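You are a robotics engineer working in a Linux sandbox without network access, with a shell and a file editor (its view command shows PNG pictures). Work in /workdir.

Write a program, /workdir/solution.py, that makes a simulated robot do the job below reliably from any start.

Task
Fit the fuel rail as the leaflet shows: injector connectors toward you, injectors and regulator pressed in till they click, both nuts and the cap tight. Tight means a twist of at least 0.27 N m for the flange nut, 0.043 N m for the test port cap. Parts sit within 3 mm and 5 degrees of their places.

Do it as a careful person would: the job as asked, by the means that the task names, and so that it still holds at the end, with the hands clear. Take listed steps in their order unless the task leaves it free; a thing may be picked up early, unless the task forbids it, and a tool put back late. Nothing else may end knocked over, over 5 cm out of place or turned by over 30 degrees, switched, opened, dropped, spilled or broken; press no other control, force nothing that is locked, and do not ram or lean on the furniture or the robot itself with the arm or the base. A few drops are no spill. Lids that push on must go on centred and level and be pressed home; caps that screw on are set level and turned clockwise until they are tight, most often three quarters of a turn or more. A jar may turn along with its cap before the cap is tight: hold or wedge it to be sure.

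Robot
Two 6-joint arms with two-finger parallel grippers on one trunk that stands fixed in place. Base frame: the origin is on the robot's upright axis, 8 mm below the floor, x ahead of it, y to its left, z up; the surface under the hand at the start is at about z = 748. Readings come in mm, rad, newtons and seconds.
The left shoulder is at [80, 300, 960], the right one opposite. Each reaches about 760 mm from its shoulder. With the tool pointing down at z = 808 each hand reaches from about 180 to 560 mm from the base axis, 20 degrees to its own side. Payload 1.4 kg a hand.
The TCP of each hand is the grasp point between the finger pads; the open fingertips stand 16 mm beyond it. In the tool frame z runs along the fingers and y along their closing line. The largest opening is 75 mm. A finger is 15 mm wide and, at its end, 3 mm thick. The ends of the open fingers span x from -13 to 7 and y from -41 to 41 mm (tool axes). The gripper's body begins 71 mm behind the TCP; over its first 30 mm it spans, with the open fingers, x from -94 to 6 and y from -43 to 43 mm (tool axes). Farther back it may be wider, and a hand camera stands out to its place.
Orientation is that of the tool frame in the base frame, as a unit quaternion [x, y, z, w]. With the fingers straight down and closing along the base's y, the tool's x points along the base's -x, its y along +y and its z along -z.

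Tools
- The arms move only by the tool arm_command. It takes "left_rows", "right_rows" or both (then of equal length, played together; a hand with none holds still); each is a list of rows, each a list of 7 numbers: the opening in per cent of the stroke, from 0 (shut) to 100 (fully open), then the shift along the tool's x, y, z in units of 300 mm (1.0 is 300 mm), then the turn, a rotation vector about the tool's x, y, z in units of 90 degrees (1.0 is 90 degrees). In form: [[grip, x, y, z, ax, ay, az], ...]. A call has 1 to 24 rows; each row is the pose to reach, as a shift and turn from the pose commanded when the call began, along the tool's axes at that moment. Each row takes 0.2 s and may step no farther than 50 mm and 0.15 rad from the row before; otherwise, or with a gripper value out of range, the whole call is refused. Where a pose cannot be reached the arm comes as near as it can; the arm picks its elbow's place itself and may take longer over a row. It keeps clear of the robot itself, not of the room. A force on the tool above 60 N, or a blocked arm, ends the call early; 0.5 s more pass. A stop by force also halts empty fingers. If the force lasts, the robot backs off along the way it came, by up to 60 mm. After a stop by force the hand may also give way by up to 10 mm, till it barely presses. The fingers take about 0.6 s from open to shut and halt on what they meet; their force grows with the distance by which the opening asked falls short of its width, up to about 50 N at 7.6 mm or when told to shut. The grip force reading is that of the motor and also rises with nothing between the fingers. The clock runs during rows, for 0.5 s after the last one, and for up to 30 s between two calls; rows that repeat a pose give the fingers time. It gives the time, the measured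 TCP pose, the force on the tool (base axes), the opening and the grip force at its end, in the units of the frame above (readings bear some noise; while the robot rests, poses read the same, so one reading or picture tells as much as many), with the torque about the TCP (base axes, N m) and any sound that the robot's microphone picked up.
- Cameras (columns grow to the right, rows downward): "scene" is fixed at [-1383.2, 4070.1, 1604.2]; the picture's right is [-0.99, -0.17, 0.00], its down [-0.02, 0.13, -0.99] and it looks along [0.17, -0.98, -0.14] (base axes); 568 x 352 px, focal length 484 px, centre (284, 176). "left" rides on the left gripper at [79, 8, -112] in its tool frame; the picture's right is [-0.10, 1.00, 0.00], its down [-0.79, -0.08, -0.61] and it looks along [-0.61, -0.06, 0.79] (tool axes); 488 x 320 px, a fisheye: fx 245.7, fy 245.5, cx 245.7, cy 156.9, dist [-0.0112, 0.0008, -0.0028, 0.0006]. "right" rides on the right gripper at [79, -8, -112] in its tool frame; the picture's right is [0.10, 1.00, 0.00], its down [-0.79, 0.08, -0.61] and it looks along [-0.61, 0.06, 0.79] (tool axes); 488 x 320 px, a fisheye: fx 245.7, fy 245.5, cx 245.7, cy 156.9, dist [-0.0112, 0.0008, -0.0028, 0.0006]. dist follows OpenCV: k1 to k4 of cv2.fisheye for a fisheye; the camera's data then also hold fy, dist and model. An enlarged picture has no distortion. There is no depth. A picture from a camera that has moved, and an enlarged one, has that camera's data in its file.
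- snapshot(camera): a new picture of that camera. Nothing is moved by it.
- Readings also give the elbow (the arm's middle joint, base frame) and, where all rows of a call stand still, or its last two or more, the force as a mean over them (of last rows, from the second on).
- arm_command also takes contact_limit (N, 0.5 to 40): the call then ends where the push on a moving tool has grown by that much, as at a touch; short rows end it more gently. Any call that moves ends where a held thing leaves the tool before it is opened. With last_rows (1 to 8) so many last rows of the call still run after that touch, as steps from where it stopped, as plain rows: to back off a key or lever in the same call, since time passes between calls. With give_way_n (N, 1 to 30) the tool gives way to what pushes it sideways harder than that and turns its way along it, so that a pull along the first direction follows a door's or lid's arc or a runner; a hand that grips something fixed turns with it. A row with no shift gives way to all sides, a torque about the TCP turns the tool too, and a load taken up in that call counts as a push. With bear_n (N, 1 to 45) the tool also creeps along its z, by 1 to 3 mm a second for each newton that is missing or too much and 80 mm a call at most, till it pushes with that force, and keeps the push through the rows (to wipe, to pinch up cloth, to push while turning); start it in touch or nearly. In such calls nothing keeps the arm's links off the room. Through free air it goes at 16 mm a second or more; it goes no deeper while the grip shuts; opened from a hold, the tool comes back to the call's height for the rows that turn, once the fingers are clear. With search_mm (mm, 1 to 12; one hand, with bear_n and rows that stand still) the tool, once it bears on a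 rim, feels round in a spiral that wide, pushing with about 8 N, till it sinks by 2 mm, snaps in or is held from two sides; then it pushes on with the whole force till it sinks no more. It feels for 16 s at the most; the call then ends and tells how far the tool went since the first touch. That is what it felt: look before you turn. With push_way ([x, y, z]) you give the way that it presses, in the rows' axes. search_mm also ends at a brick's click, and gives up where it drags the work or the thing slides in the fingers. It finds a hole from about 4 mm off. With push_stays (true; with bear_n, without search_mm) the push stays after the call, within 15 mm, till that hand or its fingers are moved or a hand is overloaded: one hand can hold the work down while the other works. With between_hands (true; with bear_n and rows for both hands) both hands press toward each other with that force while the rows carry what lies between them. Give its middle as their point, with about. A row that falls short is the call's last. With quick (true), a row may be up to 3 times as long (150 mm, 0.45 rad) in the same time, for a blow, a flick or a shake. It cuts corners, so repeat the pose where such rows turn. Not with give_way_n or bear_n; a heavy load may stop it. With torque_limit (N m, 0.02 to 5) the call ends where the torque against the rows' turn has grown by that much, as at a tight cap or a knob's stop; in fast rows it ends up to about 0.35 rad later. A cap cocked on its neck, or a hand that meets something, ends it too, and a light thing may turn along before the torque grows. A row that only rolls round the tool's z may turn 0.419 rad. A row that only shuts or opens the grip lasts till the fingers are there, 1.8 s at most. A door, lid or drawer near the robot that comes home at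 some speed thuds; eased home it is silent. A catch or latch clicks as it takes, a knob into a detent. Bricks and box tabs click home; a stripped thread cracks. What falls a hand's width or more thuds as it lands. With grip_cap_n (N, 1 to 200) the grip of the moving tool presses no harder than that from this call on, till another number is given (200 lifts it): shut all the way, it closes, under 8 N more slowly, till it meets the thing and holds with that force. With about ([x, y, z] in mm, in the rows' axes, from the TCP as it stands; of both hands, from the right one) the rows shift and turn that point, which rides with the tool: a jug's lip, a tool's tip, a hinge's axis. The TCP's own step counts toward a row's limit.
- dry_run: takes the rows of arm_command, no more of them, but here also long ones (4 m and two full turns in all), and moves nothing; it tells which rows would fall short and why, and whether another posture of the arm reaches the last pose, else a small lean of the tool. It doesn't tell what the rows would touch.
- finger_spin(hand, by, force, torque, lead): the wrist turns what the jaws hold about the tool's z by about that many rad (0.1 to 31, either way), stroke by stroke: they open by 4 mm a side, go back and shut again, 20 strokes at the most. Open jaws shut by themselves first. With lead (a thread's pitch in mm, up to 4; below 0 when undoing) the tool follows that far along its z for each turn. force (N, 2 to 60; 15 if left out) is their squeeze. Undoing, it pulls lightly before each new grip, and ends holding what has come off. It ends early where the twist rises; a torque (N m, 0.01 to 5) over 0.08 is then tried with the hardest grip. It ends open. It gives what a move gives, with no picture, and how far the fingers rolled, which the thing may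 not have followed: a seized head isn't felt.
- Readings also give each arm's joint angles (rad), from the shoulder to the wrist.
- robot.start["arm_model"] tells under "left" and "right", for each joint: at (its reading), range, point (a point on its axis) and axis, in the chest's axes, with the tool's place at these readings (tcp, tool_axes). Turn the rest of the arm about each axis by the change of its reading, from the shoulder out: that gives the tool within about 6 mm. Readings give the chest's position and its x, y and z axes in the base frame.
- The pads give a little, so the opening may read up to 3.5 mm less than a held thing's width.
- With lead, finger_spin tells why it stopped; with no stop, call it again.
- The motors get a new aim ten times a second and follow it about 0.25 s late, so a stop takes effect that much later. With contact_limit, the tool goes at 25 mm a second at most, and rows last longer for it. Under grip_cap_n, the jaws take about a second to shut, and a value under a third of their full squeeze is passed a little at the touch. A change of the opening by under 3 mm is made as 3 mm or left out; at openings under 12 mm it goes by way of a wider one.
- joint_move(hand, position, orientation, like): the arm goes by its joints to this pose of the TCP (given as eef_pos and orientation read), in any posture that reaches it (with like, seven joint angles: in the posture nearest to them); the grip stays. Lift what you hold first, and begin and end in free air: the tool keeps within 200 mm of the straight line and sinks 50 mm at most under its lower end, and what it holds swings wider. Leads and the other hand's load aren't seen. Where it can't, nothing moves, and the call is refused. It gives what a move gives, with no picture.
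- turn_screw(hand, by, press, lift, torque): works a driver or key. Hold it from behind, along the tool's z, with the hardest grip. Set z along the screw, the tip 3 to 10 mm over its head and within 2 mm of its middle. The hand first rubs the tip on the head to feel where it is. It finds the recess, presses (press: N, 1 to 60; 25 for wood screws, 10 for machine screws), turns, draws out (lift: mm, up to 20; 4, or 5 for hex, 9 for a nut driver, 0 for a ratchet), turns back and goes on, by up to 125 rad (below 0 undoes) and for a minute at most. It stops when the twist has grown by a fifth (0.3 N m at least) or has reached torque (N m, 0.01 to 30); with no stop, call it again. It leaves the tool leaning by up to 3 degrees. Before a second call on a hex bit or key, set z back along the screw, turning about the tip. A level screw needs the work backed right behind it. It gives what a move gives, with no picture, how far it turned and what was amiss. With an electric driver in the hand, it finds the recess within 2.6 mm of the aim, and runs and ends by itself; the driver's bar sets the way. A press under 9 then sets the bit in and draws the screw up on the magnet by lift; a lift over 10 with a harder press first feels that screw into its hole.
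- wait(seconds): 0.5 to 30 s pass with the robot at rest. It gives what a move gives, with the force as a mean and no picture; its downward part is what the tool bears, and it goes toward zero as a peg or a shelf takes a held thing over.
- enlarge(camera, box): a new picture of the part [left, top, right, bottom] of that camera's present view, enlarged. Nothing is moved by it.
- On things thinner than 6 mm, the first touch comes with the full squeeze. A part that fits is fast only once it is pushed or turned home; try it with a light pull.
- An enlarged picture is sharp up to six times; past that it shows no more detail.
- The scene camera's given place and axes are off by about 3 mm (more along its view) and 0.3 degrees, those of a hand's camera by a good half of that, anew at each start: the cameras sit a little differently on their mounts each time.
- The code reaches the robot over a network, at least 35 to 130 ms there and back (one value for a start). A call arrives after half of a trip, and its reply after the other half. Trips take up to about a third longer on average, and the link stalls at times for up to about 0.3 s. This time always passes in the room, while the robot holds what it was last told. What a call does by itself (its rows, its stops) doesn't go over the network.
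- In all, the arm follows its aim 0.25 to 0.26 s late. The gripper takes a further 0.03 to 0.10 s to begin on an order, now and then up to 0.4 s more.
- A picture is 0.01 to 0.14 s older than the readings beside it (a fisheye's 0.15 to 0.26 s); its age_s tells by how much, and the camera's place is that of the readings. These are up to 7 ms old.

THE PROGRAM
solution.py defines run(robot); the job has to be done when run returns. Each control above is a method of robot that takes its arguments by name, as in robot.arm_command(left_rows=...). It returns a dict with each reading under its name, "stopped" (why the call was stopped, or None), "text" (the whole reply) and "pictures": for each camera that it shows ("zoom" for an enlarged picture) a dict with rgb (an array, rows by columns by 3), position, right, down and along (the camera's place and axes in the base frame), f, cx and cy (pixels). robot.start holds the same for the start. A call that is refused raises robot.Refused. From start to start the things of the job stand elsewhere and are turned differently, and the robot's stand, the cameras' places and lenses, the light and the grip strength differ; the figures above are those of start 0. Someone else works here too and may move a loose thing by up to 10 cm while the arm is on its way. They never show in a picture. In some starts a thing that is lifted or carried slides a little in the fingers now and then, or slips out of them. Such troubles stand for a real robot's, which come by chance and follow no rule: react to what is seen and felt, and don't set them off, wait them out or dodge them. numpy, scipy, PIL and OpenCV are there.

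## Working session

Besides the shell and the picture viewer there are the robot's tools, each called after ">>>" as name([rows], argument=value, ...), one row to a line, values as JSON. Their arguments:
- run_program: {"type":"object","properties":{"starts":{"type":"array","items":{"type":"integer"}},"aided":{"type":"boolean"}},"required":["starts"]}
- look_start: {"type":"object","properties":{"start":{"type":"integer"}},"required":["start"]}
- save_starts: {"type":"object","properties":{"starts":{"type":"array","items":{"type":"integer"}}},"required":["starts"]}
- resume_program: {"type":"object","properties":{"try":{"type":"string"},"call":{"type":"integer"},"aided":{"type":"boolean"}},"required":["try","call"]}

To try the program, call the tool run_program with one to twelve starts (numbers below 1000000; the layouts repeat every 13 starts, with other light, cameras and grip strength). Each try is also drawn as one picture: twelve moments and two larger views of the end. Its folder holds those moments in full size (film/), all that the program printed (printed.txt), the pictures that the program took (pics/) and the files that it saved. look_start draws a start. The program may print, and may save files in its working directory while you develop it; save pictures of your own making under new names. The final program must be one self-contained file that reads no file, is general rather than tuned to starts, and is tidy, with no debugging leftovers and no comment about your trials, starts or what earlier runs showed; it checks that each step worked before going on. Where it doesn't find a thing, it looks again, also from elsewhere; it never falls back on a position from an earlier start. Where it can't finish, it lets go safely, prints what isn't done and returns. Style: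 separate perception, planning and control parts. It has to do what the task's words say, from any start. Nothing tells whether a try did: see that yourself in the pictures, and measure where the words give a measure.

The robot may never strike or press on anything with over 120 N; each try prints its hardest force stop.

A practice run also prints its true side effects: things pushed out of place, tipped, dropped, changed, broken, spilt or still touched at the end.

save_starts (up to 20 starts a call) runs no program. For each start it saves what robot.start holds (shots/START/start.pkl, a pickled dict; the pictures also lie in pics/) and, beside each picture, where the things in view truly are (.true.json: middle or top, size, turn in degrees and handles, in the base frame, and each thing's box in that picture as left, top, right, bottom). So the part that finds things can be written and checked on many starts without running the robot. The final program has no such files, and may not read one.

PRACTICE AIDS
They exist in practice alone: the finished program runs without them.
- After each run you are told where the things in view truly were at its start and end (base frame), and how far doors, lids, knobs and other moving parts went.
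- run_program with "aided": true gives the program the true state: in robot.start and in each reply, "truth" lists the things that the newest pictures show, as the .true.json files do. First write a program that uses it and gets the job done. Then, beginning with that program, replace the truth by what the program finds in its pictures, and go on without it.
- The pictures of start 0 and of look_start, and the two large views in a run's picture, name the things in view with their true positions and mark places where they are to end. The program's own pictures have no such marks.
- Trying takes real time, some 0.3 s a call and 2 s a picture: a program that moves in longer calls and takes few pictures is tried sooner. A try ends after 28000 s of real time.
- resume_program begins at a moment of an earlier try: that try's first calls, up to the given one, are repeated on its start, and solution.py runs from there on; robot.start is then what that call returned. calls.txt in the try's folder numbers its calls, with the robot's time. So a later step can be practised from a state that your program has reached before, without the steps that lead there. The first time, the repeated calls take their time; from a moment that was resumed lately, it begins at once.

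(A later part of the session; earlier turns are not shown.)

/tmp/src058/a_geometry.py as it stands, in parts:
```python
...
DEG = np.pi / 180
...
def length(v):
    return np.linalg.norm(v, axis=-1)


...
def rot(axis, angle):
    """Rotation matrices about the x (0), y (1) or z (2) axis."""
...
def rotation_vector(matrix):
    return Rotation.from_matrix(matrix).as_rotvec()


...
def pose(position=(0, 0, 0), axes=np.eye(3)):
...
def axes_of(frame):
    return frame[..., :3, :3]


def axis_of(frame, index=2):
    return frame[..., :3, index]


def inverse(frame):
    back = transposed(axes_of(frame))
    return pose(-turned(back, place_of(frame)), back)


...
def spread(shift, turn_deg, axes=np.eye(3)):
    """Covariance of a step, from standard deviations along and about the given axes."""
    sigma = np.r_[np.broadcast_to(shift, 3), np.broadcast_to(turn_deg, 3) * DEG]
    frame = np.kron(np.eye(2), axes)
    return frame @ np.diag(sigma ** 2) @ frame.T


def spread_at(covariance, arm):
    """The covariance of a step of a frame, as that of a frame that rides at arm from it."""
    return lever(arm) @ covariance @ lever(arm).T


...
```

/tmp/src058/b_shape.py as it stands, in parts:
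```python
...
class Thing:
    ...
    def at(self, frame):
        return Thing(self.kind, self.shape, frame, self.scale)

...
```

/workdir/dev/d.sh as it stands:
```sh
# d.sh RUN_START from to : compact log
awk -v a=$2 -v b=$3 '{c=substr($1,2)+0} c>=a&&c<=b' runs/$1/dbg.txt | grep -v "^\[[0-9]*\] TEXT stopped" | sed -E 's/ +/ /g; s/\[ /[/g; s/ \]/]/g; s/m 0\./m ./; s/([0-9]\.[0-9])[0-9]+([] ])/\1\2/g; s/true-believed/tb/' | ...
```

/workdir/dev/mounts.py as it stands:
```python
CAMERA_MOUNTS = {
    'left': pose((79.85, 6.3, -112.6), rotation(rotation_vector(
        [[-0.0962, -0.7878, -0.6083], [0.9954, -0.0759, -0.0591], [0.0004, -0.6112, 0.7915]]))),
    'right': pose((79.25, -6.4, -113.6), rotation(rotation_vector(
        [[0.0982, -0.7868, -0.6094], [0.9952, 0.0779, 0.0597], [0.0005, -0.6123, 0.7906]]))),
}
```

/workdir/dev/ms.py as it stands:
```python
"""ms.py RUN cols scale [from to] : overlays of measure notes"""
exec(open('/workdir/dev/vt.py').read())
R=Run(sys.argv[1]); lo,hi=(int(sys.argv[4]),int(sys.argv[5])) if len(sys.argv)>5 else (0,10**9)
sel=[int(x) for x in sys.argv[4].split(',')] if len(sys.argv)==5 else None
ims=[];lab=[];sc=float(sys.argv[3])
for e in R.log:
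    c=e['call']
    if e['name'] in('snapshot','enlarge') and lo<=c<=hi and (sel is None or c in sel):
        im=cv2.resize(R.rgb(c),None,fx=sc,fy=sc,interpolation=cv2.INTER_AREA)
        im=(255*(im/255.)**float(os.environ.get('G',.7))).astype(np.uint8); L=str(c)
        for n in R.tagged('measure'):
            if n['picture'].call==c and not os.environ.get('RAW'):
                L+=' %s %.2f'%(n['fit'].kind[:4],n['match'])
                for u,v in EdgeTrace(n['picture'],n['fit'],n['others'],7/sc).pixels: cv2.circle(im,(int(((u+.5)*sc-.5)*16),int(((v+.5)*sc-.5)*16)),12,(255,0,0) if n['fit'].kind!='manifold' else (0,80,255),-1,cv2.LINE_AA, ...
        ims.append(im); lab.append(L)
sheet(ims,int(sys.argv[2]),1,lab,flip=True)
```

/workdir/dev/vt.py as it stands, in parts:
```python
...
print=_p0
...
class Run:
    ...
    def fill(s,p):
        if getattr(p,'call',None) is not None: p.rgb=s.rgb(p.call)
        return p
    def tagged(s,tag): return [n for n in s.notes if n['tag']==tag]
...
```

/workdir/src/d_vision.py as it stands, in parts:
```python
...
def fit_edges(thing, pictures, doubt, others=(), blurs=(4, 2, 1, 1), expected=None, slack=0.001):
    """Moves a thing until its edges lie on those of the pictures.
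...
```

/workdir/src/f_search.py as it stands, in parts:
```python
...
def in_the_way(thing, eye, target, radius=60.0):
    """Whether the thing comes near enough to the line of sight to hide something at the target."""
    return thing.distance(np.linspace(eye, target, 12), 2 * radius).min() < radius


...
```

```bash
cd /workdir; bash dev/d.sh 062_start133 597 637; python3 dev/ms.py 062_start133 4 0.8 625,626,636,675,678,701,707,709
```

```text
[597] wider 0.6 0.69
[597] see manifold m .62 n 691 [-0.6 -0.6 1.9] [-0.2 0.0 0.0]
[597] see injector m .83 n 320 [-0.0 -0.1 2.1] [-0.6 0.3 -0.2]
[597] plan injector 1.4 Rw22@2,51(15/0>15/0)
[601] see injector m .66 n 455 [0.1 -1.4 -1.3] [0.5 0.6 1.4]
[602] see manifold m .74 n 609 [-0.4 0.9 0.0] [-0.1 -0.0 0.1]
[602] room 9.0 0.2 [0.3 0.4 1.2]
[604] see injector m .70 n 497 [-0.4 0.7 -0.0] [0.3 0.2 0.5]
[606] at grip [1.0 0.3 0.3] [2.5 -0.7 -2.1]
[607] gripped 18.9 20.8 [-0.4 0.2 0.4] [1.1 0.0 0.0]
[608] see manifold m .71 n 726 [0.0 -0.4 0.5] [-0.0 0.0 0.1]
[610] see manifold m .80 n 936 [0.5 -1.4 0.3] [0. 0.2 0.3]
[611] see manifold m .69 n 518 [-0.3 0.1 0.6] [-0.0 0.0 -0.0]
[612] see manifold m .79 n 556 [0.0 -0.4 -0.2] [-0.1 0.2 0.1]
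[612] wider 0.6 0.70
[612] see held injector m .60 n 678 [-0.1 1.0 1.2] [-1.5 -0.9 -1.4]
[612] sight [-0.0 -0.3 -15.8] None
[615] twisted 32 [0.1 -0.6 3.9 -0.1 0.0 -0.1]
[616] see manifold m .74 n 887 [1.1 -0.4 -0.1] [0.0 0.1 0.0]
[618] see manifold m .78 n 801 [-0.4 -0.6 -0.0] [0.0 0.4 0.0]
[619] see manifold m .84 n 712 [0.1 -0.2 -0.0] [-0.0 0.1 -0.0]
[620] see manifold m .71 n 584 [0.0 0.1 -0.0] [-0.0 0.1 -0.0]
[620] wider 0.6 0.69
[620] see held injector m .60 n 653 [-0.5 -0.1 0.5] [-0.0 -0.4 2.0]
[620] sight [-1.2 -0.2 -13.2] None
[621] twisted 3 [-0.4 0.2 3.1 -0.1 0.2 0.0]
[622] see manifold m .83 n 535 [0.0 0.7 0.0] [0.0 0.1 -0.0]
[623] see manifold m .71 n 617 [0. 0.1 -0.0] [-0.0 0.1 -0.0]
[623] wider 0.6 0.68
[623] see held injector m .60 n 645 [0.2 0.0 -0.2] [-0.2 0.0 -1.2]
[623] sight [-0.4 -0.4 -14.9] None
[624] twisted 3 [0.3 0.1 3.1 -0.1 0.1 0.0]
[625] see manifold m .82 n 568 [0.4 0.3 0.4] [0.1 0.0 0.0]
[626] see manifold m .72 n 635 [0.0 0.1 0.0] [-0.0 0.1 -0.0]
[626] wider 0.6 0.68
[626] see held injector m .60 n 646 [0.0 0.0 -0.0] [-0.1 0.0 0.9]
[626] sight [-0.1 -0.3 -15.2] None
[628] lowered [-0.5 -0.4 0.8] [-4.8 -1.1 4.3]
[629] press 14 [-1.0 -0.3 -1.8 -0.1 0.3 0.0] [0.3 1. 20.9] 18.9
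[630] press 20 [-2.5 -0.4 -3.0 -0.1 0.6 -0.0] [-2.4 0.2 26.5] 18.9
[631] press 27 [-2.8 -0.3 -6.4 -0.1 1.1 0.0] [-3.3 -0.2 27.6] 18.9
[632] TEXT None ['heard: snap']
[632] press 35 [-1.9 -0.6 -5.7 -0.2 0.7 0.0] [-4.4 -2.1 36.2] 18.9
[636] see manifold m .80 n 612 [-0. 0.3 0.3] [0.1 0.0 0.0]
[636] wider 0.5 0.68
[636] see injector m .59 n 431 [0.0 -0.1 0.7] [-0.3 0.5 0.7]
[636] RESULT 0.8 mm 1.0 deg None
[637] CHECKPOINT 637 injector cpu 290
[637] plan spacer 1.1 R(29/0>29/0)
```

View /workdir/pics/a.png

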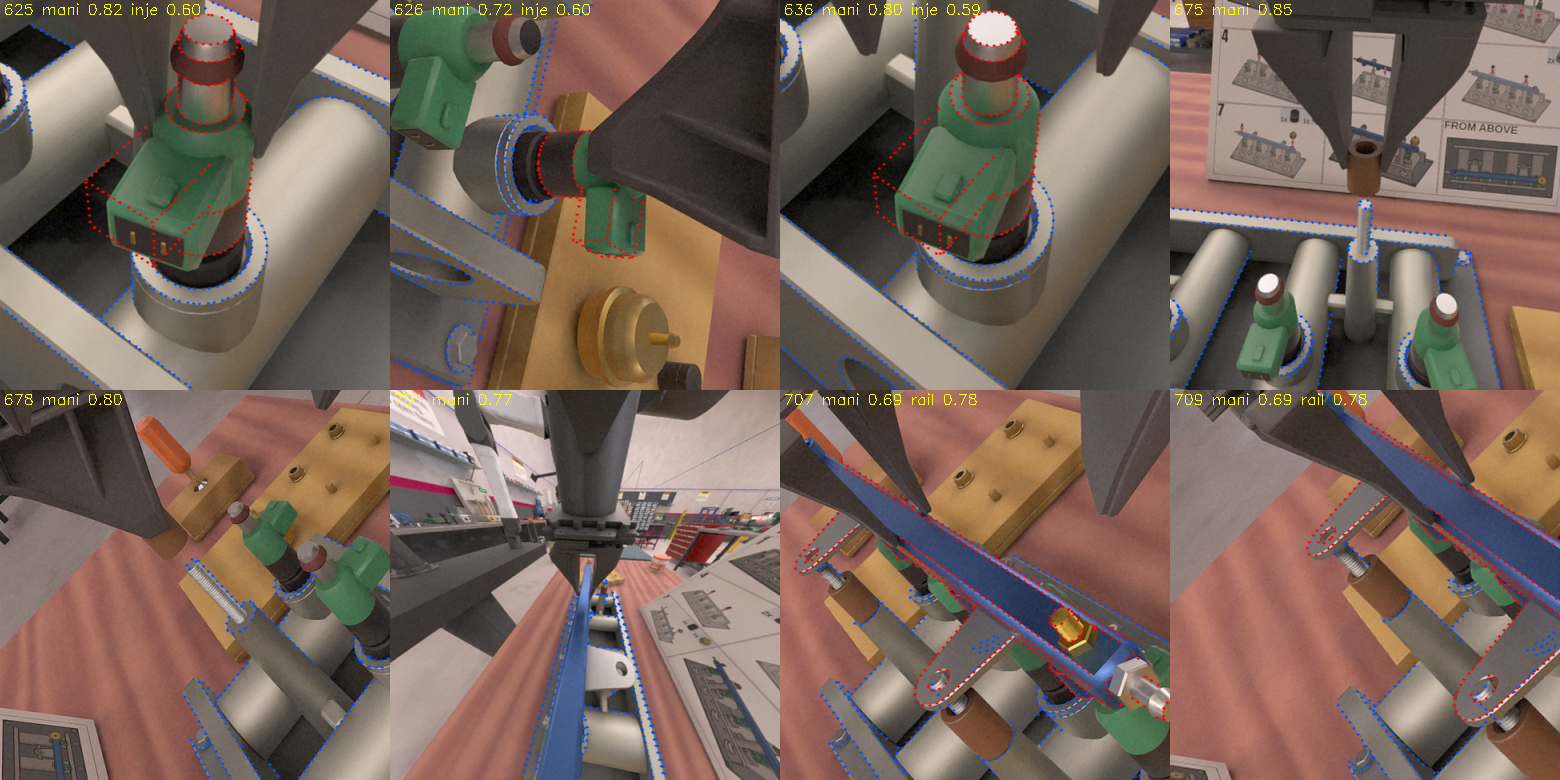

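```bash
cd /workdir; grep -n "^def \|^class " src/d_vision.py src/f_search.py; sed -n '/^def fit_edges/,/^def sweep/p' src/d_vision.py; sed -n '/^def measure/,/^def [a-ln-z]/p' src/[df]_*.py; sed -n '/^def likeness/,/^def [a-km-z]/p' src/[df]_*.py; sed -n 143,152p src/c_things.py
```

```text
src/d_vision.py:7:def edge_directions(image):
src/d_vision.py:18:def spread_edges(field, blur):
src/d_vision.py:23:def edge_pattern(run):
src/d_vision.py:29:class Picture:
src/d_vision.py:133:class EdgeTrace:
src/d_vision.py:185:class Fit:
src/d_vision.py:192:def fit_edges(thing, pictures, doubt, others=(), blurs=(4, 2, 1, 1), expected=None, slack=0.001):
src/d_vision.py:225:def slide_onto_edges(thing, picture, span, others=(), keep=1):
src/d_vision.py:242:def sweep(thing, pictures, places, blur, tile=110.0, samples=60):
src/d_vision.py:272:def summits(places, scores, apart, count):
src/d_vision.py:281:def level_grid(low, high, step, z):
src/f_search.py:4:class PlanView:
src/f_search.py:43:def in_the_way(thing, eye, target, radius=60.0):
src/f_search.py:48:def best_views(pictures, points, others, count):
src/f_search.py:57:def upright_doubt(shift, yaw_deg):
src/f_search.py:62:def load_of(block):
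src/f_search.py:70:def find_standing(kind, pictures, manifold, others):
src/f_search.py:105:def seen_share(pictures, places, others, evidence):
src/f_search.py:118:def tint_share(pictures, places, others, colour):
src/f_search.py:123:def green_spots(pictures, table, others, count):
src/f_search.py:139:def round_spots(pictures, places, radius, colour, others, count):
src/f_search.py:156:def attitudes(tilts_deg, turns, rolls=1):
src/f_search.py:163:def likeness(fit, pictures, others):
src/f_search.py:174:def settle(starts, pictures, others, merit=likeness):
src/f_search.py:190:def green_pixels(picture, spot, others):
src/f_search.py:200:def pose_injector(spot, pictures, scale, others):
src/f_search.py:243:def pose_round(kind, spot, pictures, scale, others):
src/f_search.py:257:def pose_part(kind, spot, pictures, scale, others):
src/f_search.py:271:def measure(thing, pictures, focus, doubt, others, restarts=0, trust=0.1):
def fit_edges(thing, pictures, doubt, others=(), blurs=(4, 2, 1, 1), expected=None, slack=0.001):
    """Moves a thing until its edges lie on those of the pictures.

    doubt is the covariance of its pose about expected (by default where it starts);
    blurs are the match tolerances in pixels, from coarse to fine;
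    slack is by how much each picture's own place may be off.
    """
    expected = thing.frame if expected is None else expected
    stiffness = block_diag(np.linalg.inv(doubt), np.diag(np.repeat(np.broadcast_to(slack, len(pictures)), 3) ** -2.0))
    shifts = np.zeros((len(pictures), 3))
    for blur in blurs:
        stride = max(1, int(round(blur / 2.5)))
        traces = [EdgeTrace(picture, thing.at(shifted(thing.frame, shift)), others, 3 + blur / 2)
                  for picture, shift in zip(pictures, shifts)]
        jacobian = np.vstack([np.hstack([trace.jacobian, np.kron(slot, trace.jacobian[:, :3])])
                              for trace, slot in zip(traces, np.eye(len(traces)))])
        if len(jacobian) < 8:
            return Fit(thing, np.zeros((6, 6)), 0.0, 0)
        found = [trace.peaks(int(np.ceil(3 * blur / stride)), stride) for trace in traces]
        offsets, strengths = (np.vstack(part) for part in zip(*found))
        strayed, step = np.r_[difference(thing.frame, expected), shifts.ravel()], np.zeros(len(stiffness))
        for sigma in blur * np.array([1.2, 1, 1, 0.8, 0.8, 0.7]):
            misses = offsets - (jacobian @ step)[:, None]
            votes = strengths ** 2 * np.exp(-0.5 * (misses / sigma) ** 2)
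            votes /= votes.sum(axis=1, keepdims=True) + 0.08
            weight = votes.sum(axis=1) / (2 * sigma) ** 2
            pull = (votes * offsets).sum(axis=1) / (2 * sigma) ** 2
            information = jacobian.T @ (jacobian * weight[:, None])
            step = np.linalg.solve(information + stiffness, jacobian.T @ pull - stiffness @ strayed)
        thing, shifts = thing.at(nudged(thing.frame, step[:6])), shifts + step[6:].reshape(-1, 3)
    return Fit(thing, information[:6, :6], float(votes.sum(axis=1).mean()), len(jacobian))


def slide_onto_edges(thing, picture, span, others=(), keep=1):
    """The thing shifted square to the line of sight, by up to span, to where its edges match best."""
    sight = unit(thing.place - picture.eye)
    plane = np.stack([square_to(sight), np.cross(sight, square_to(sight))])
    per_mm = picture.focal[0] / length(thing.place - picture.eye)
    stride = max(1, int(np.ceil(span * per_mm / 24)))
    trace = EdgeTrace(picture, thing, others, 3 + 2 * stride)
    if len(trace.rows) < 8:
        return [thing]
    steps = int(np.ceil(span * per_mm / stride))
    grid = np.stack(np.meshgrid(*[np.arange(-steps, steps + 1)] * 2), axis=-1) * stride / per_mm @ plane
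    score = trace.shift_scores(grid.reshape(-1, 3), stride).reshape(grid.shape[:2]).astype(np.float32)
    tops = np.argwhere(score >= cv2.dilate(score, np.ones((3, 3))))
    tops = tops[np.argsort(-score[tuple(tops.T)])[:keep]]
    return [thing.at(shifted(thing.frame, grid[row, column])) for row, column in tops]


def sweep(thing, pictures, places, blur, tile=110.0, samples=60):
def measure(thing, pictures, focus, doubt, others, restarts=0, trust=0.1):
    """Fits a thing to close pictures, also from some restarts at random poses.

    doubt is the covariance of its pose at the point focus; trust is what the pictures count
    against it, given that the errors of neighbouring edges go together.
    """
    per_mm = np.mean([picture.focal[0] / length(focus - picture.eye) for picture in pictures])
    others = [other for other in others if any(in_the_way(other, picture.eye, focus, 110) for picture in pictures)]
    span = 2.5 * np.sqrt(np.diag(doubt)[:3].max())
    doubt = spread_at(doubt, thing.place - focus)
    blurs = np.maximum(per_mm * np.array([2.0, 1.4, 1.0, 0.7, 0.45, 0.3, 0.2, 0.15]), 1)
    yaws = np.array((0, 20, -20) if thing.kind == 'nut' and doubt[5, 5] > (10 * DEG) ** 2 else (0,)) * DEG
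    steps = np.random.default_rng(0).multivariate_normal(np.zeros(6), doubt, restarts // 2)
    starts = []
    for frame in [*(thing.frame @ pose(axes=rot(2, yaws))), *(nudged(thing.frame, step) for step in (*steps, *-steps))]:
        slid = [thing.at(frame)]
        for picture in (pictures[0], pictures[-1])[:len(pictures)]:
            slid += slide_onto_edges(slid[len(slid) > 1], picture, span, others, keep=1 if restarts else 3)
        starts += slid[-1:] if restarts else slid
    slack = [0.001 if length(picture.eye - pictures[0].eye) < 5 else 0.15 for picture in pictures]
    fits = [fit_edges(start, pictures, doubt * np.sqrt(trust), others, blurs[0 if restarts else 2:6], thing.frame, slack)
            for start in starts]
    fits = [fit_edges(fit.thing, pictures, doubt * trust, others, blurs[5:], thing.frame, slack) for fit in fits]
    strays = [difference(fit.thing.frame, thing.frame) for fit in fits]
    merits = [fit.match * min(1, fit.count / 40) - 0.008 * stray @ np.linalg.solve(doubt, stray)
              for fit, stray in zip(fits, strays)]
    return fits[int(np.argmax(merits))]
def likeness(fit, pictures, others):
    """The match of a fit's edges, lessened where the pictures lack the thing's colour."""
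    if fit.thing.kind not in COLOURS:
        return fit.match
    colour, points = COLOURS[fit.thing.kind]
    points = fit.thing.point(points)
    tints = np.concatenate([picture.sample(picture.tint(colour), picture.project(points))[picture.sees(points, others)]
                            for picture in pictures])
    return fit.match * min(1, (tints.sum() + 1) / (0.7 * len(tints) + 1))


def settle(starts, pictures, others, merit=likeness):
INJECTOR_GREEN = np.vstack([ring_points(8.5, (39, 46, 53), 6),
                            [(x, y, z) for x in (-16, -25) for y in (-6, 6) for z in (43, 52)]])
INJECTOR_DARK, INJECTOR_RED = ring_points(8.5, (24, 31), 5), ring_points(6.5, (72.5,), 6)
INJECTOR_CORE = np.array([(0, 0, 42), (0, 0, 52), (-12, 0, 48), (-22, 0, 48)], float)
COLOURS = {'seal': ('dark', ring_points(9.5, (5, 9), 8)), 'cap': ('dark', ring_points(4.5, (4, 9, 14), 5)),
           'nut': ('brass', ring_points(6, (2, 7), 6)), 'regulator': ('brass', ring_points(12, (22, 31, 40), 6))}
# The colour and the radius with which a part shows from afar, and the height of its middle.
BLOBS = {'seal': ('dark', 11.9, 5), 'spacer': ('dark', 11.5, 12), 'nut': ('brass', 9.7, 4), 'cap': ('dark', 7.8, 8),
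         'regulator': ('brass', 19.8, 18), 'driver': ('orange', 14.5, 14)}
```

```bash
cd /workdir; cat > dev/spin.py <<'E'
exec(open('/workdir/dev/vt.py').read())
import itertools
def groups(R,kind):
    N=[n for n in R.tagged('measure') if n['fit'].kind==kind]
    for k,g in itertools.groupby(N,key=lambda n:n['match']):
        g=list(g); yield g[0],[n['picture'] for n in g]
def spins(thing,pictures,others):
    per_mm = np.mean([p.focal[0] / length(thing.middle - p.eye) for p in pictures])
    others = [o for o in others if any(in_the_way(o, p.eye, thing.middle, 110) for p in pictures)]
    blurs = np.maximum(per_mm * np.array([1.4, 1.0, 0.7, 0.45, 0.3, 0.2, 0.15]), 1)
    doubt=spread_at(spread(0.3,(0.4,0.4,3),axes_of(thing.frame)),-40*axis_of(thing.frame))
    out=[]
    for a in (0,-9,9,-18,18,-27,27,-36,36):
        f=fit_edges(thing.at(thing.frame@pose(axes=rot(2,a*DEG))),pictures,doubt,others,blurs)
        out.append((f.match,rotation_vector(axes_of(inverse(thing.frame)@f.thing.frame))[2]/DEG,f.count))
    return np.array(out)
if __name__=='__main__':
  res=[]
  for rn in sys.argv[2:]:
    R=Run(os.path.basename(rn))
    for n,P in groups(R,'injector'):
        for p in P: R.fill(p)
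        o=spins(n['fit'],P,n['others']); res.append((os.path.basename(rn),P[-1].call,n['held'],n['match'],o))
        for p in P:
            for k in list(p.__dict__):
                if k not in('call',) and isinstance(p.__dict__[k],np.ndarray) and p.__dict__[k].size>1e4 and k!='rgb': del p.__dict__[k]
    pickle.dump(res,open(sys.argv[1],'wb'))
E
(timeout 560 python3 dev/spin.py /tmp/s1.pkl runs/062_start133 runs/062_start12[5-9] > /tmp/s1.log 2>&1 &) ; timeout 560 python3 dev/spin.py /tmp/s2.pkl runs/062_start13[0-2] runs/061_start12[0-2]; cat /tmp/s1.log
cat > /tmp/r.py <<'E'
import pickle,numpy as np
np.set_printoptions(precision=2,suppress=True,linewidth=170)
res=sum((pickle.load(open(f'/tmp/s{k}.pkl','rb')) for k in (1,2)),[])
print(len(res), len({r[0] for r in res}), np.percentile([r[3] for r in res],[1,5,10,25,50,75]))
gaps=[]
for rn,c,h,m,o in res:
    near=np.abs(o[:,1])<4
    a=o[near,0].max() if near.any() else 0; b=o[~near][o[~near,0].argmax()] if (~near).any() else np.zeros(3)
    gaps.append(b[0]-max(a,m))
    if b[0]>max(a,m)-0.02: print(rn,c,h,'%.2f near %.2f far'%(m,a),b)
print(np.percentile(gaps,[5,25,50,75,90,95]))
E
python3 /tmp/r.py
```

```text
664 12 [0.47 0.64 0.66 0.7  0.75 0.78]
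062_start133 133 False 0.77 near 0.78 far [  0.84 -38.82 393.  ]
062_start133 136 False 0.78 near 0.78 far [  0.83 -40.42 409.  ]
062_start133 142 True 0.73 near 0.73 far [  0.75 -34.28 378.  ]
062_start133 377 False 0.80 near 0.80 far [  0.79 -28.15 430.  ]
062_start133 401 False 0.78 near 0.78 far [  0.79 -13.78 310.  ]
062_start133 438 False 0.69 near 0.68 far [  0.69  -4.91 399.  ]
062_start133 441 False 0.75 near 0.75 far [  0.77 -34.37 332.  ]
062_start133 443 False 0.76 near 0.76 far [  0.77 -34.85 341.  ]
062_start133 466 False 0.67 near 0.67 far [  0.67   4.11 447.  ]
062_start133 469 False 0.71 near 0.71 far [  0.7    4.05 485.  ]
062_start133 477 True 0.68 near 0.67 far [  0.7   4.7 472. ]
062_start133 497 False 0.68 near 0.69 far [  0.69   4.94 399.  ]
062_start133 516 False 0.80 near 0.81 far [  0.8  -27.17 424.  ]
062_start133 575 False 0.82 near 0.82 far [  0.82   9.19 475.  ]
062_start133 577 False 0.83 near 0.82 far [  0.81  10.17 475.  ]
062_start133 582 True 0.81 near 0.82 far [  0.81   9.62 437.  ]
062_start133 590 True 0.83 near 0.83 far [  0.83  -5.77 339.  ]
062_start133 597 False 0.83 near 0.83 far [  0.81   9.96 319.  ]
062_start133 612 True 0.60 near 0.59 far [  0.7   14.47 684.  ]
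062_start133 620 True 0.60 near 0.61 far [  0.68  12.53 638.  ]
062_start133 623 True 0.60 near 0.60 far [  0.68  13.65 638.  ]
062_start133 626 True 0.60 near 0.60 far [  0.68  12.54 637.  ]
062_start133 636 False 0.59 near 0.60 far [  0.68  12.9  426.  ]
062_start125 387 False 0.78 near 0.78 far [  0.77  -9.78 425.  ]
062_start125 390 False 0.79 near 0.79 far [  0.79  -9.23 470.  ]
062_start125 401 False 0.67 near 0.68 far [  0.7 -36.7 345. ]
062_start125 403 False 0.66 near 0.68 far [  0.67 -33.98 361.  ]
062_start125 476 False 0.76 near 0.76 far [  0.76  -5.68 437.  ]
062_start125 478 False 0.77 near 0.76 far [  0.77  -4.55 457.  ]
062_start125 482 True 0.70 near 0.71 far [  0.7    7.07 420.  ]
062_start125 495 True 0.77 near 0.77 far [  0.76  11.22 675.  ]
062_start125 502 False 0.73 near 0.74 far [  0.73  -8.06 294.  ]
062_start125 506 False 0.62 near 0.00 far [  0.63   4.79 435.  ]
062_start125 509 False 0.70 near 0.69 far [  0.68   4.83 479.  ]
062_start125 538 False 0.66 near 0.00 far [  0.69  -4.75 398.  ]
062_start125 557 False 0.78 near 0.78 far [  0.78   4.15 435.  ]
062_start125 559 False 0.78 near 0.79 far [  0.79   4.   365.  ]
062_start125 585 False 0.75 near 0.74 far [  0.74   4.46 325.  ]
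062_start125 617 False 0.69 near 0.68 far [  0.67   4.06 417.  ]
062_start125 620 False 0.76 near 0.76 far [  0.76   4.07 442.  ]
062_start125 622 False 0.76 near 0.77 far [  0.78   4.04 352.  ]
062_start125 641 False 0.68 near 0.68 far [  0.7    5.31 343.  ]
062_start125 659 True 0.68 near 0.62 far [  0.67  -4.79 573.  ]
062_start125 693 True 0.68 near 0.69 far [  0.72  -4.82 397.  ]
062_start125 711 False 0.70 near 0.70 far [  0.69  -4.84 407.  ]
062_start126 302 False 0.82 near 0.81 far [  0.83 -35.99 351.  ]
062_start126 305 False 0.80 near 0.80 far [  0.83 -26.86 422.  ]
062_start126 309 True 0.82 near 0.82 far [  0.82 -27.01 388.  ]
062_start126 317 False 0.73 near 0.74 far [  0.77 -37.43 336.  ]
062_start126 319 False 0.73 near 0.74 far [  0.73 -33.46 364.  ]
062_start126 381 False 0.78 near 0.77 far [  0.77 -17.13 366.  ]
062_start126 396 False 0.77 near 0.78 far [  0.78 -23.54 280.  ]
062_start126 399 False 0.78 near 0.79 far [  0.77 -36.88 266.  ]
062_start126 423 False 0.78 near 0.79 far [  0.77 -32.53 420.  ]
062_start126 446 False 0.81 near 0.81 far [  0.79 -19.34 300.  ]
062_start126 461 True 0.68 near 0.67 far [  0.73  11.51 499.  ]
062_start126 469 True 0.61 near 0.61 far [  0.69   9.65 730.  ]
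062_start126 472 True 0.68 near 0.67 far [  0.68   5.2  718.  ]
062_start126 479 True 0.71 near 0.70 far [  0.7    4.53 788.  ]
062_start126 512 False 0.74 near 0.77 far [  0.75   4.31 319.  ]
062_start126 515 False 0.64 near 0.64 far [  0.62   5.13 426.  ]
062_start126 518 False 0.66 near 0.67 far [  0.66   4.89 489.  ]
062_start126 533 True 0.68 near 0.00 far [  0.67   4.74 580.  ]
062_start126 540 False 0.66 near 0.67 far [  0.65   4.76 407.  ]
062_start127 318 False 0.73 near 0.73 far [  0.72 -40.76 481.  ]
062_start127 355 False 0.71 near 0.72 far [  0.72   8.78 338.  ]
062_start127 358 False 0.73 near 0.73 far [  0.72   4.69 457.  ]
062_start127 388 False 0.68 near 0.68 far [  0.69   4.61 411.  ]
062_start127 390 False 0.77 near 0.77 far [  0.77  -4.23 446.  ]
062_start127 393 False 0.75 near 0.00 far [  0.77  -4.84 503.  ]
062_start127 398 True 0.73 near 0.00 far [  0.8  -38.23 380.  ]
062_start127 419 False 0.69 near 0.69 far [  0.67  -6.08 331.  ]
062_start127 429 False 0.71 near 0.73 far [  0.74 -43.45 143.  ]
062_start127 433 False 0.78 near 0.77 far [  0.76 -39.87  16.  ]
062_start127 437 True 0.82 near 0.82 far [  0.83  10.83 400.  ]
062_start127 459 False 0.63 near 0.63 far [  0.61   4.07 456.  ]
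062_start127 462 False 0.64 near 0.65 far [  0.66   4.   487.  ]
062_start127 476 True 0.64 near 0.63 far [  0.62  -4.09 714.  ]
062_start127 483 False 0.64 near 0.58 far [  0.65  -4.87 429.  ]
062_start128 357 False 0.73 near 0.75 far [  0.78 -34.27 352.  ]
062_start128 360 False 0.74 near 0.75 far [  0.77 -30.49 371.  ]
062_start128 395 True 0.76 near 0.74 far [  0.74   4.79 513.  ]
062_start128 403 True 0.70 near 0.69 far [  0.68   4.75 615.  ]
062_start128 412 False 0.75 near 0.75 far [  0.75  -4.51 396.  ]
062_start128 416 False 0.80 near 0.80 far [  0.78 -26.74 449.  ]
062_start128 420 True 0.81 near 0.81 far [  0.81 -34.92 409.  ]
062_start128 429 True 0.79 near 0.79 far [  0.77 -22.68 644.  ]
062_start128 439 False 0.77 near 0.78 far [  0.76 -43.5  265.  ]
062_start128 477 False 0.79 near 0.79 far [  0.78 -36.1  534.  ]
062_start128 480 False 0.77 near 0.76 far [  0.76 -32.81 557.  ]
062_start128 484 True 0.78 near 0.78 far [  0.77 -37.37 405.  ]
062_start128 512 False 0.76 near 0.75 far [  0.74  11.91 319.  ]
062_start128 515 False 0.64 near 0.63 far [  0.63   5.3  457.  ]
062_start128 518 False 0.69 near 0.00 far [  0.68   4.87 489.  ]
062_start128 525 True 0.69 near 0.00 far [  0.69   4.79 527.  ]
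062_start128 544 False 0.67 near 0.68 far [  0.67   4.69 415.  ]
062_start129 347 False 0.76 near 0.77 far [  0.75  -4.76 463.  ]
062_start129 350 False 0.74 near 0.74 far [  0.74  -4.73 502.  ]
062_start129 373 False 0.74 near 0.73 far [  0.76   5.01 411.  ]
062_start129 401 False 0.76 near 0.76 far [  0.78  10.08 365.  ]
062_start129 404 False 0.76 near 0.76 far [  0.77   9.   396.  ]
062_start129 408 True 0.82 near 0.81 far [  0.82 -18.   336.  ]
062_start129 417 True 0.73 near 0.72 far [  0.71   4.92 676.  ]
062_start129 426 False 0.74 near 0.74 far [  0.74   9.83 196.  ]
062_start129 441 True 0.74 near 0.73 far [  0.77  -4.57 555.  ]
062_start129 448 True 0.70 near 0.00 far [  0.69  -4.56 655.  ]
062_start129 464 False 0.75 near 0.75 far [  0.75  -4.78 404.  ]
062_start129 467 False 0.84 near 0.84 far [  0.83 -41.34 377.  ]
062_start129 469 False 0.83 near 0.83 far [  0.84 -36.89 432.  ]
062_start129 473 True 0.84 near 0.84 far [  0.84 -32.88 408.  ]
062_start129 481 True 0.80 near 0.80 far [  0.78  14.59 643.  ]
062_start129 488 False 0.79 near 0.80 far [  0.79 -40.26 276.  ]
062_start129 583 False 0.68 near 0.69 far [  0.68   4.25 494.  ]
062_start129 609 False 0.70 near 0.69 far [  0.68   4.91 410.  ]
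062_start130 181 False 0.00 near 0.00 far [ 0. -9.  0.]
062_start130 187 False 0.34 near 0.33 far [  0.34  -5.05 184.  ]
062_start130 191 False 0.75 near 0.00 far [  0.76  -6.1  391.  ]
062_start130 194 False 0.31 near 0.32 far [  0.32 -36.   121.  ]
062_start130 198 False 0.75 near 0.00 far [  0.76  -4.62 385.  ]
062_start130 241 False 0.79 near 0.79 far [  0.79   5.08 356.  ]
062_start130 265 False 0.73 near 0.72 far [  0.74   6.28 372.  ]
062_start130 288 False 0.75 near 0.75 far [  0.75   4.   417.  ]
062_start130 506 True 0.75 near 0.76 far [  0.75  22.14 188.  ]
062_start130 678 True 0.63 near 0.65 far [  0.65 -17.6  419.  ]
062_start130 696 False 0.70 near 0.70 far [  0.7 -37.2 449. ]
062_start130 771 False 0.78 near 0.78 far [  0.77 -16.7  312.  ]
062_start130 818 True 0.76 near 0.76 far [  0.75  -4.94 435.  ]
062_start130 825 False 0.73 near 0.72 far [  0.75 -20.82 305.  ]
062_start130 828 False 0.73 near 0.73 far [  0.73   4.76 452.  ]
062_start130 858 False 0.77 near 0.77 far [  0.76   4.71 407.  ]
062_start130 904 False 0.65 near 0.67 far [  0.66  -4.57 465.  ]
062_start130 907 False 0.66 near 0.66 far [  0.67  -4.83 489.  ]
062_start130 915 True 0.64 near 0.61 far [  0.62  -4.96 595.  ]
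062_start130 924 True 0.68 near 0.67 far [  0.67  -4.34 569.  ]
062_start130 934 False 0.69 near 0.00 far [  0.71  -4.92 410.  ]
062_start131 133 False 0.71 near 0.72 far [  0.82 -14.6   18.  ]
062_start131 137 False 0.00 near 0.00 far [ 0.54  6.88 18.  ]
062_start131 141 False 0.74 near 0.75 far [  0.77 -36.   255.  ]
062_start131 144 False 0.69 near 0.70 far [  0.85 -36.01  22.  ]
062_start131 148 False 0.46 near 0.43 far [  0.45 -27.    64.  ]
062_start131 152 False 0.75 near 0.77 far [  0.77 -35.68 257.  ]
062_start131 159 False 0.70 near 0.74 far [  0.76 -18.    36.  ]
062_start131 167 False 0.74 near 0.74 far [  0.75 -32.5  266.  ]
062_start131 439 False 0.74 near 0.75 far [  0.75 -37.98 342.  ]
062_start131 503 False 0.66 near 0.66 far [  0.65  13.97 472.  ]
062_start131 507 True 0.77 near 0.77 far [  0.79  33.08 365.  ]
062_start131 531 True 0.82 near 0.82 far [  0.8   -6.11 572.  ]
062_start131 538 False 0.79 near 0.81 far [  0.81  -6.01 314.  ]
062_start131 628 False 0.78 near 0.78 far [  0.79   8.04 458.  ]
062_start131 664 False 0.77 near 0.77 far [  0.76  11.69 318.  ]
062_start132 124 False 0.69 near 0.69 far [  0.73   5.31 269.  ]
062_start132 127 False 0.69 near 0.69 far [  0.69   5.52 293.  ]
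062_start132 130 False 0.72 near 0.73 far [  0.73   6.53 284.  ]
062_start132 151 False 0.72 near 0.73 far [  0.74  -4.91 374.  ]
062_start132 154 False 0.30 near 0.30 far [  0.29 -15.29 336.  ]
062_start132 156 False 0.35 near 0.33 far [  0.33  10.22 346.  ]
062_start132 202 False 0.77 near 0.75 far [  0.76 -14.04 367.  ]
062_start132 213 False 0.81 near 0.81 far [  0.79  -5.7  448.  ]
062_start132 216 False 0.82 near 0.82 far [  0.82  -6.21 439.  ]
062_start132 219 False 0.82 near 0.82 far [  0.82  -6.2  506.  ]
062_start132 223 True 0.81 near 0.81 far [  0.8    4.74 449.  ]
062_start132 450 True 0.74 near 0.00 far [  0.74  -4.87 428.  ]
062_start132 457 True 0.71 near 0.69 far [  0.7   -5.26 528.  ]
062_start132 469 False 0.78 near 0.79 far [  0.8    5.88 375.  ]
062_start132 471 False 0.74 near 0.76 far [  0.76   5.58 396.  ]
062_start132 475 True 0.79 near 0.80 far [  0.79  31.35 247.  ]
062_start132 496 False 0.62 near 0.62 far [  0.61   4.13 454.  ]
062_start132 499 False 0.67 near 0.67 far [  0.68   4.44 494.  ]
062_start132 521 True 0.67 near 0.66 far [  0.67  -4.46 524.  ]
061_start120 145 False 0.80 near 0.81 far [  0.82 -35.33 425.  ]
061_start120 148 False 0.79 near 0.79 far [  0.78 -33.87 499.  ]
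061_start120 154 True 0.78 near 0.78 far [  0.8  -38.76 430.  ]
061_start120 321 False 0.78 near 0.78 far [  0.78 -27.22 425.  ]
061_start120 344 False 0.71 near 0.72 far [  0.71 -20.32 309.  ]
061_start120 347 False 0.62 near 0.62 far [  0.62   4.56 430.  ]
061_start120 350 False 0.66 near 0.66 far [  0.65   4.86 482.  ]
061_start120 358 True 0.66 near 0.65 far [  0.65   4.09 706.  ]
061_start120 374 False 0.61 near 0.00 far [  0.62  -4.92 399.  ]
061_start120 416 False 0.63 near 0.63 far [  0.64  -4.08 453.  ]
061_start120 419 False 0.69 near 0.68 far [  0.68  -4.12 489.  ]
061_start120 442 False 0.66 near 0.00 far [  0.66  -4.94 423.  ]
061_start120 445 False 0.80 near 0.80 far [  0.81 -34.64 362.  ]
061_start120 447 False 0.82 near 0.82 far [  0.82 -35.2  412.  ]
061_start120 451 True 0.84 near 0.84 far [  0.84 -34.1  395.  ]
061_start120 467 False 0.81 near 0.82 far [  0.81 -42.84 268.  ]
061_start120 471 False 0.60 near 0.60 far [  0.59   4.11 454.  ]
061_start120 495 False 0.62 near 0.62 far [  0.65   4.96 425.  ]
061_start120 498 False 0.83 near 0.83 far [  0.83   9.09 472.  ]
061_start120 500 False 0.83 near 0.83 far [  0.83   9.55 477.  ]
061_start120 504 True 0.83 near 0.83 far [  0.83  -4.13 422.  ]
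061_start120 513 True 0.80 near 0.80 far [  0.8   -7.87 348.  ]
061_start120 521 False 0.79 near 0.79 far [  0.78  11.27 319.  ]
061_start121 140 False 0.75 near 0.76 far [  0.83 -36.12 156.  ]
061_start121 143 False 0.57 near 0.58 far [  0.61 -29.23 229.  ]
061_start121 149 True 0.61 near 0.62 far [  0.62 -42.   409.  ]
061_start121 156 False 0.75 near 0.76 far [  0.78  35.24 263.  ]
061_start121 192 False 0.76 near 0.76 far [  0.81  38.33 361.  ]
061_start121 254 False 0.76 near 0.76 far [  0.82  35.02 336.  ]
061_start121 273 False 0.73 near 0.73 far [  0.76  38.87 318.  ]
061_start121 490 False 0.77 near 0.76 far [  0.76  -9.05 395.  ]
061_start121 504 False 0.79 near 0.79 far [  0.79   5.11 410.  ]
061_start121 529 False 0.77 near 0.78 far [  0.78   4.89 316.  ]
061_start121 557 False 0.83 near 0.83 far [  0.82 -37.2  360.  ]
061_start121 559 False 0.81 near 0.81 far [  0.83 -37.08 414.  ]
061_start121 564 True 0.83 near 0.83 far [  0.83 -34.47 398.  ]
061_start121 580 False 0.82 near 0.81 far [  0.8  -41.73 266.  ]
061_start121 662 False 0.66 near 0.66 far [  0.66   4.02 459.  ]
061_start121 665 False 0.66 near 0.67 far [  0.65   4.07 494.  ]
061_start121 677 True 0.66 near 0.00 far [  0.66   4.71 551.  ]
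061_start121 684 False 0.66 near 0.66 far [  0.68   4.67 410.  ]
061_start122 138 False 0.74 near 0.75 far [  0.73 -10.67 310.  ]
061_start122 181 False 0.77 near 0.76 far [  0.81 -38.34 336.  ]
061_start122 201 False 0.67 near 0.67 far [  0.65 -35.43 310.  ]
061_start122 220 False 0.64 near 0.64 far [  0.65 -34.31 306.  ]
061_start122 239 False 0.68 near 0.69 far [  0.71 -29.11 302.  ]
061_start122 262 False 0.65 near 0.64 far [  0.65   6.1  301.  ]
061_start122 283 False 0.73 near 0.73 far [  0.73   6.12 351.  ]
061_start122 318 False 0.79 near 0.79 far [  0.79   4.05 428.  ]
061_start122 479 False 0.78 near 0.78 far [  0.76 -41.81 483.  ]
061_start122 494 False 0.82 near 0.82 far [  0.8   19.55 402.  ]
061_start122 516 False 0.84 near 0.84 far [  0.82   9.46 283.  ]
061_start122 529 True 0.77 near 0.76 far [  0.75   5.05 463.  ]
061_start122 532 True 0.76 near 0.76 far [  0.77   4.66 411.  ]
061_start122 544 False 0.77 near 0.77 far [  0.78 -41.22 382.  ]
061_start122 546 False 0.77 near 0.77 far [  0.79 -41.78 424.  ]
061_start122 550 True 0.83 near 0.83 far [  0.82 -36.22 409.  ]
061_start122 564 True 0.79 near 0.79 far [  0.79  15.21 654.  ]
061_start122 573 False 0.82 near 0.83 far [  0.81 -40.26 270.  ]
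061_start122 611 True 0.67 near 0.67 far [  0.7    4.76 546.  ]
061_start122 649 False 0.79 near 0.79 far [  0.78   4.08 426.  ]
061_start122 656 True 0.73 near 0.75 far [  0.74  36.49 233.  ]
061_start122 665 True 0.75 near 0.72 far [  0.74  32.93 473.  ]
061_start122 677 False 0.73 near 0.73 far [  0.73   4.89 448.  ]
061_start122 680 False 0.72 near 0.72 far [  0.7   4.7 491. ]
061_start122 704 False 0.79 near 0.78 far [  0.78   4.56 386.  ]
061_start122 709 False 0.77 near 0.77 far [  0.77   4.72 449.  ]
061_start122 735 False 0.79 near 0.79 far [  0.78   4.73 393.  ]
061_start122 745 True 0.76 near 0.77 far [  0.75  31.46 234.  ]
061_start122 781 True 0.77 near 0.77 far [  0.75  -4.87 450.  ]
[-0.11 -0.08 -0.04 -0.01  0.01  0.02]
```

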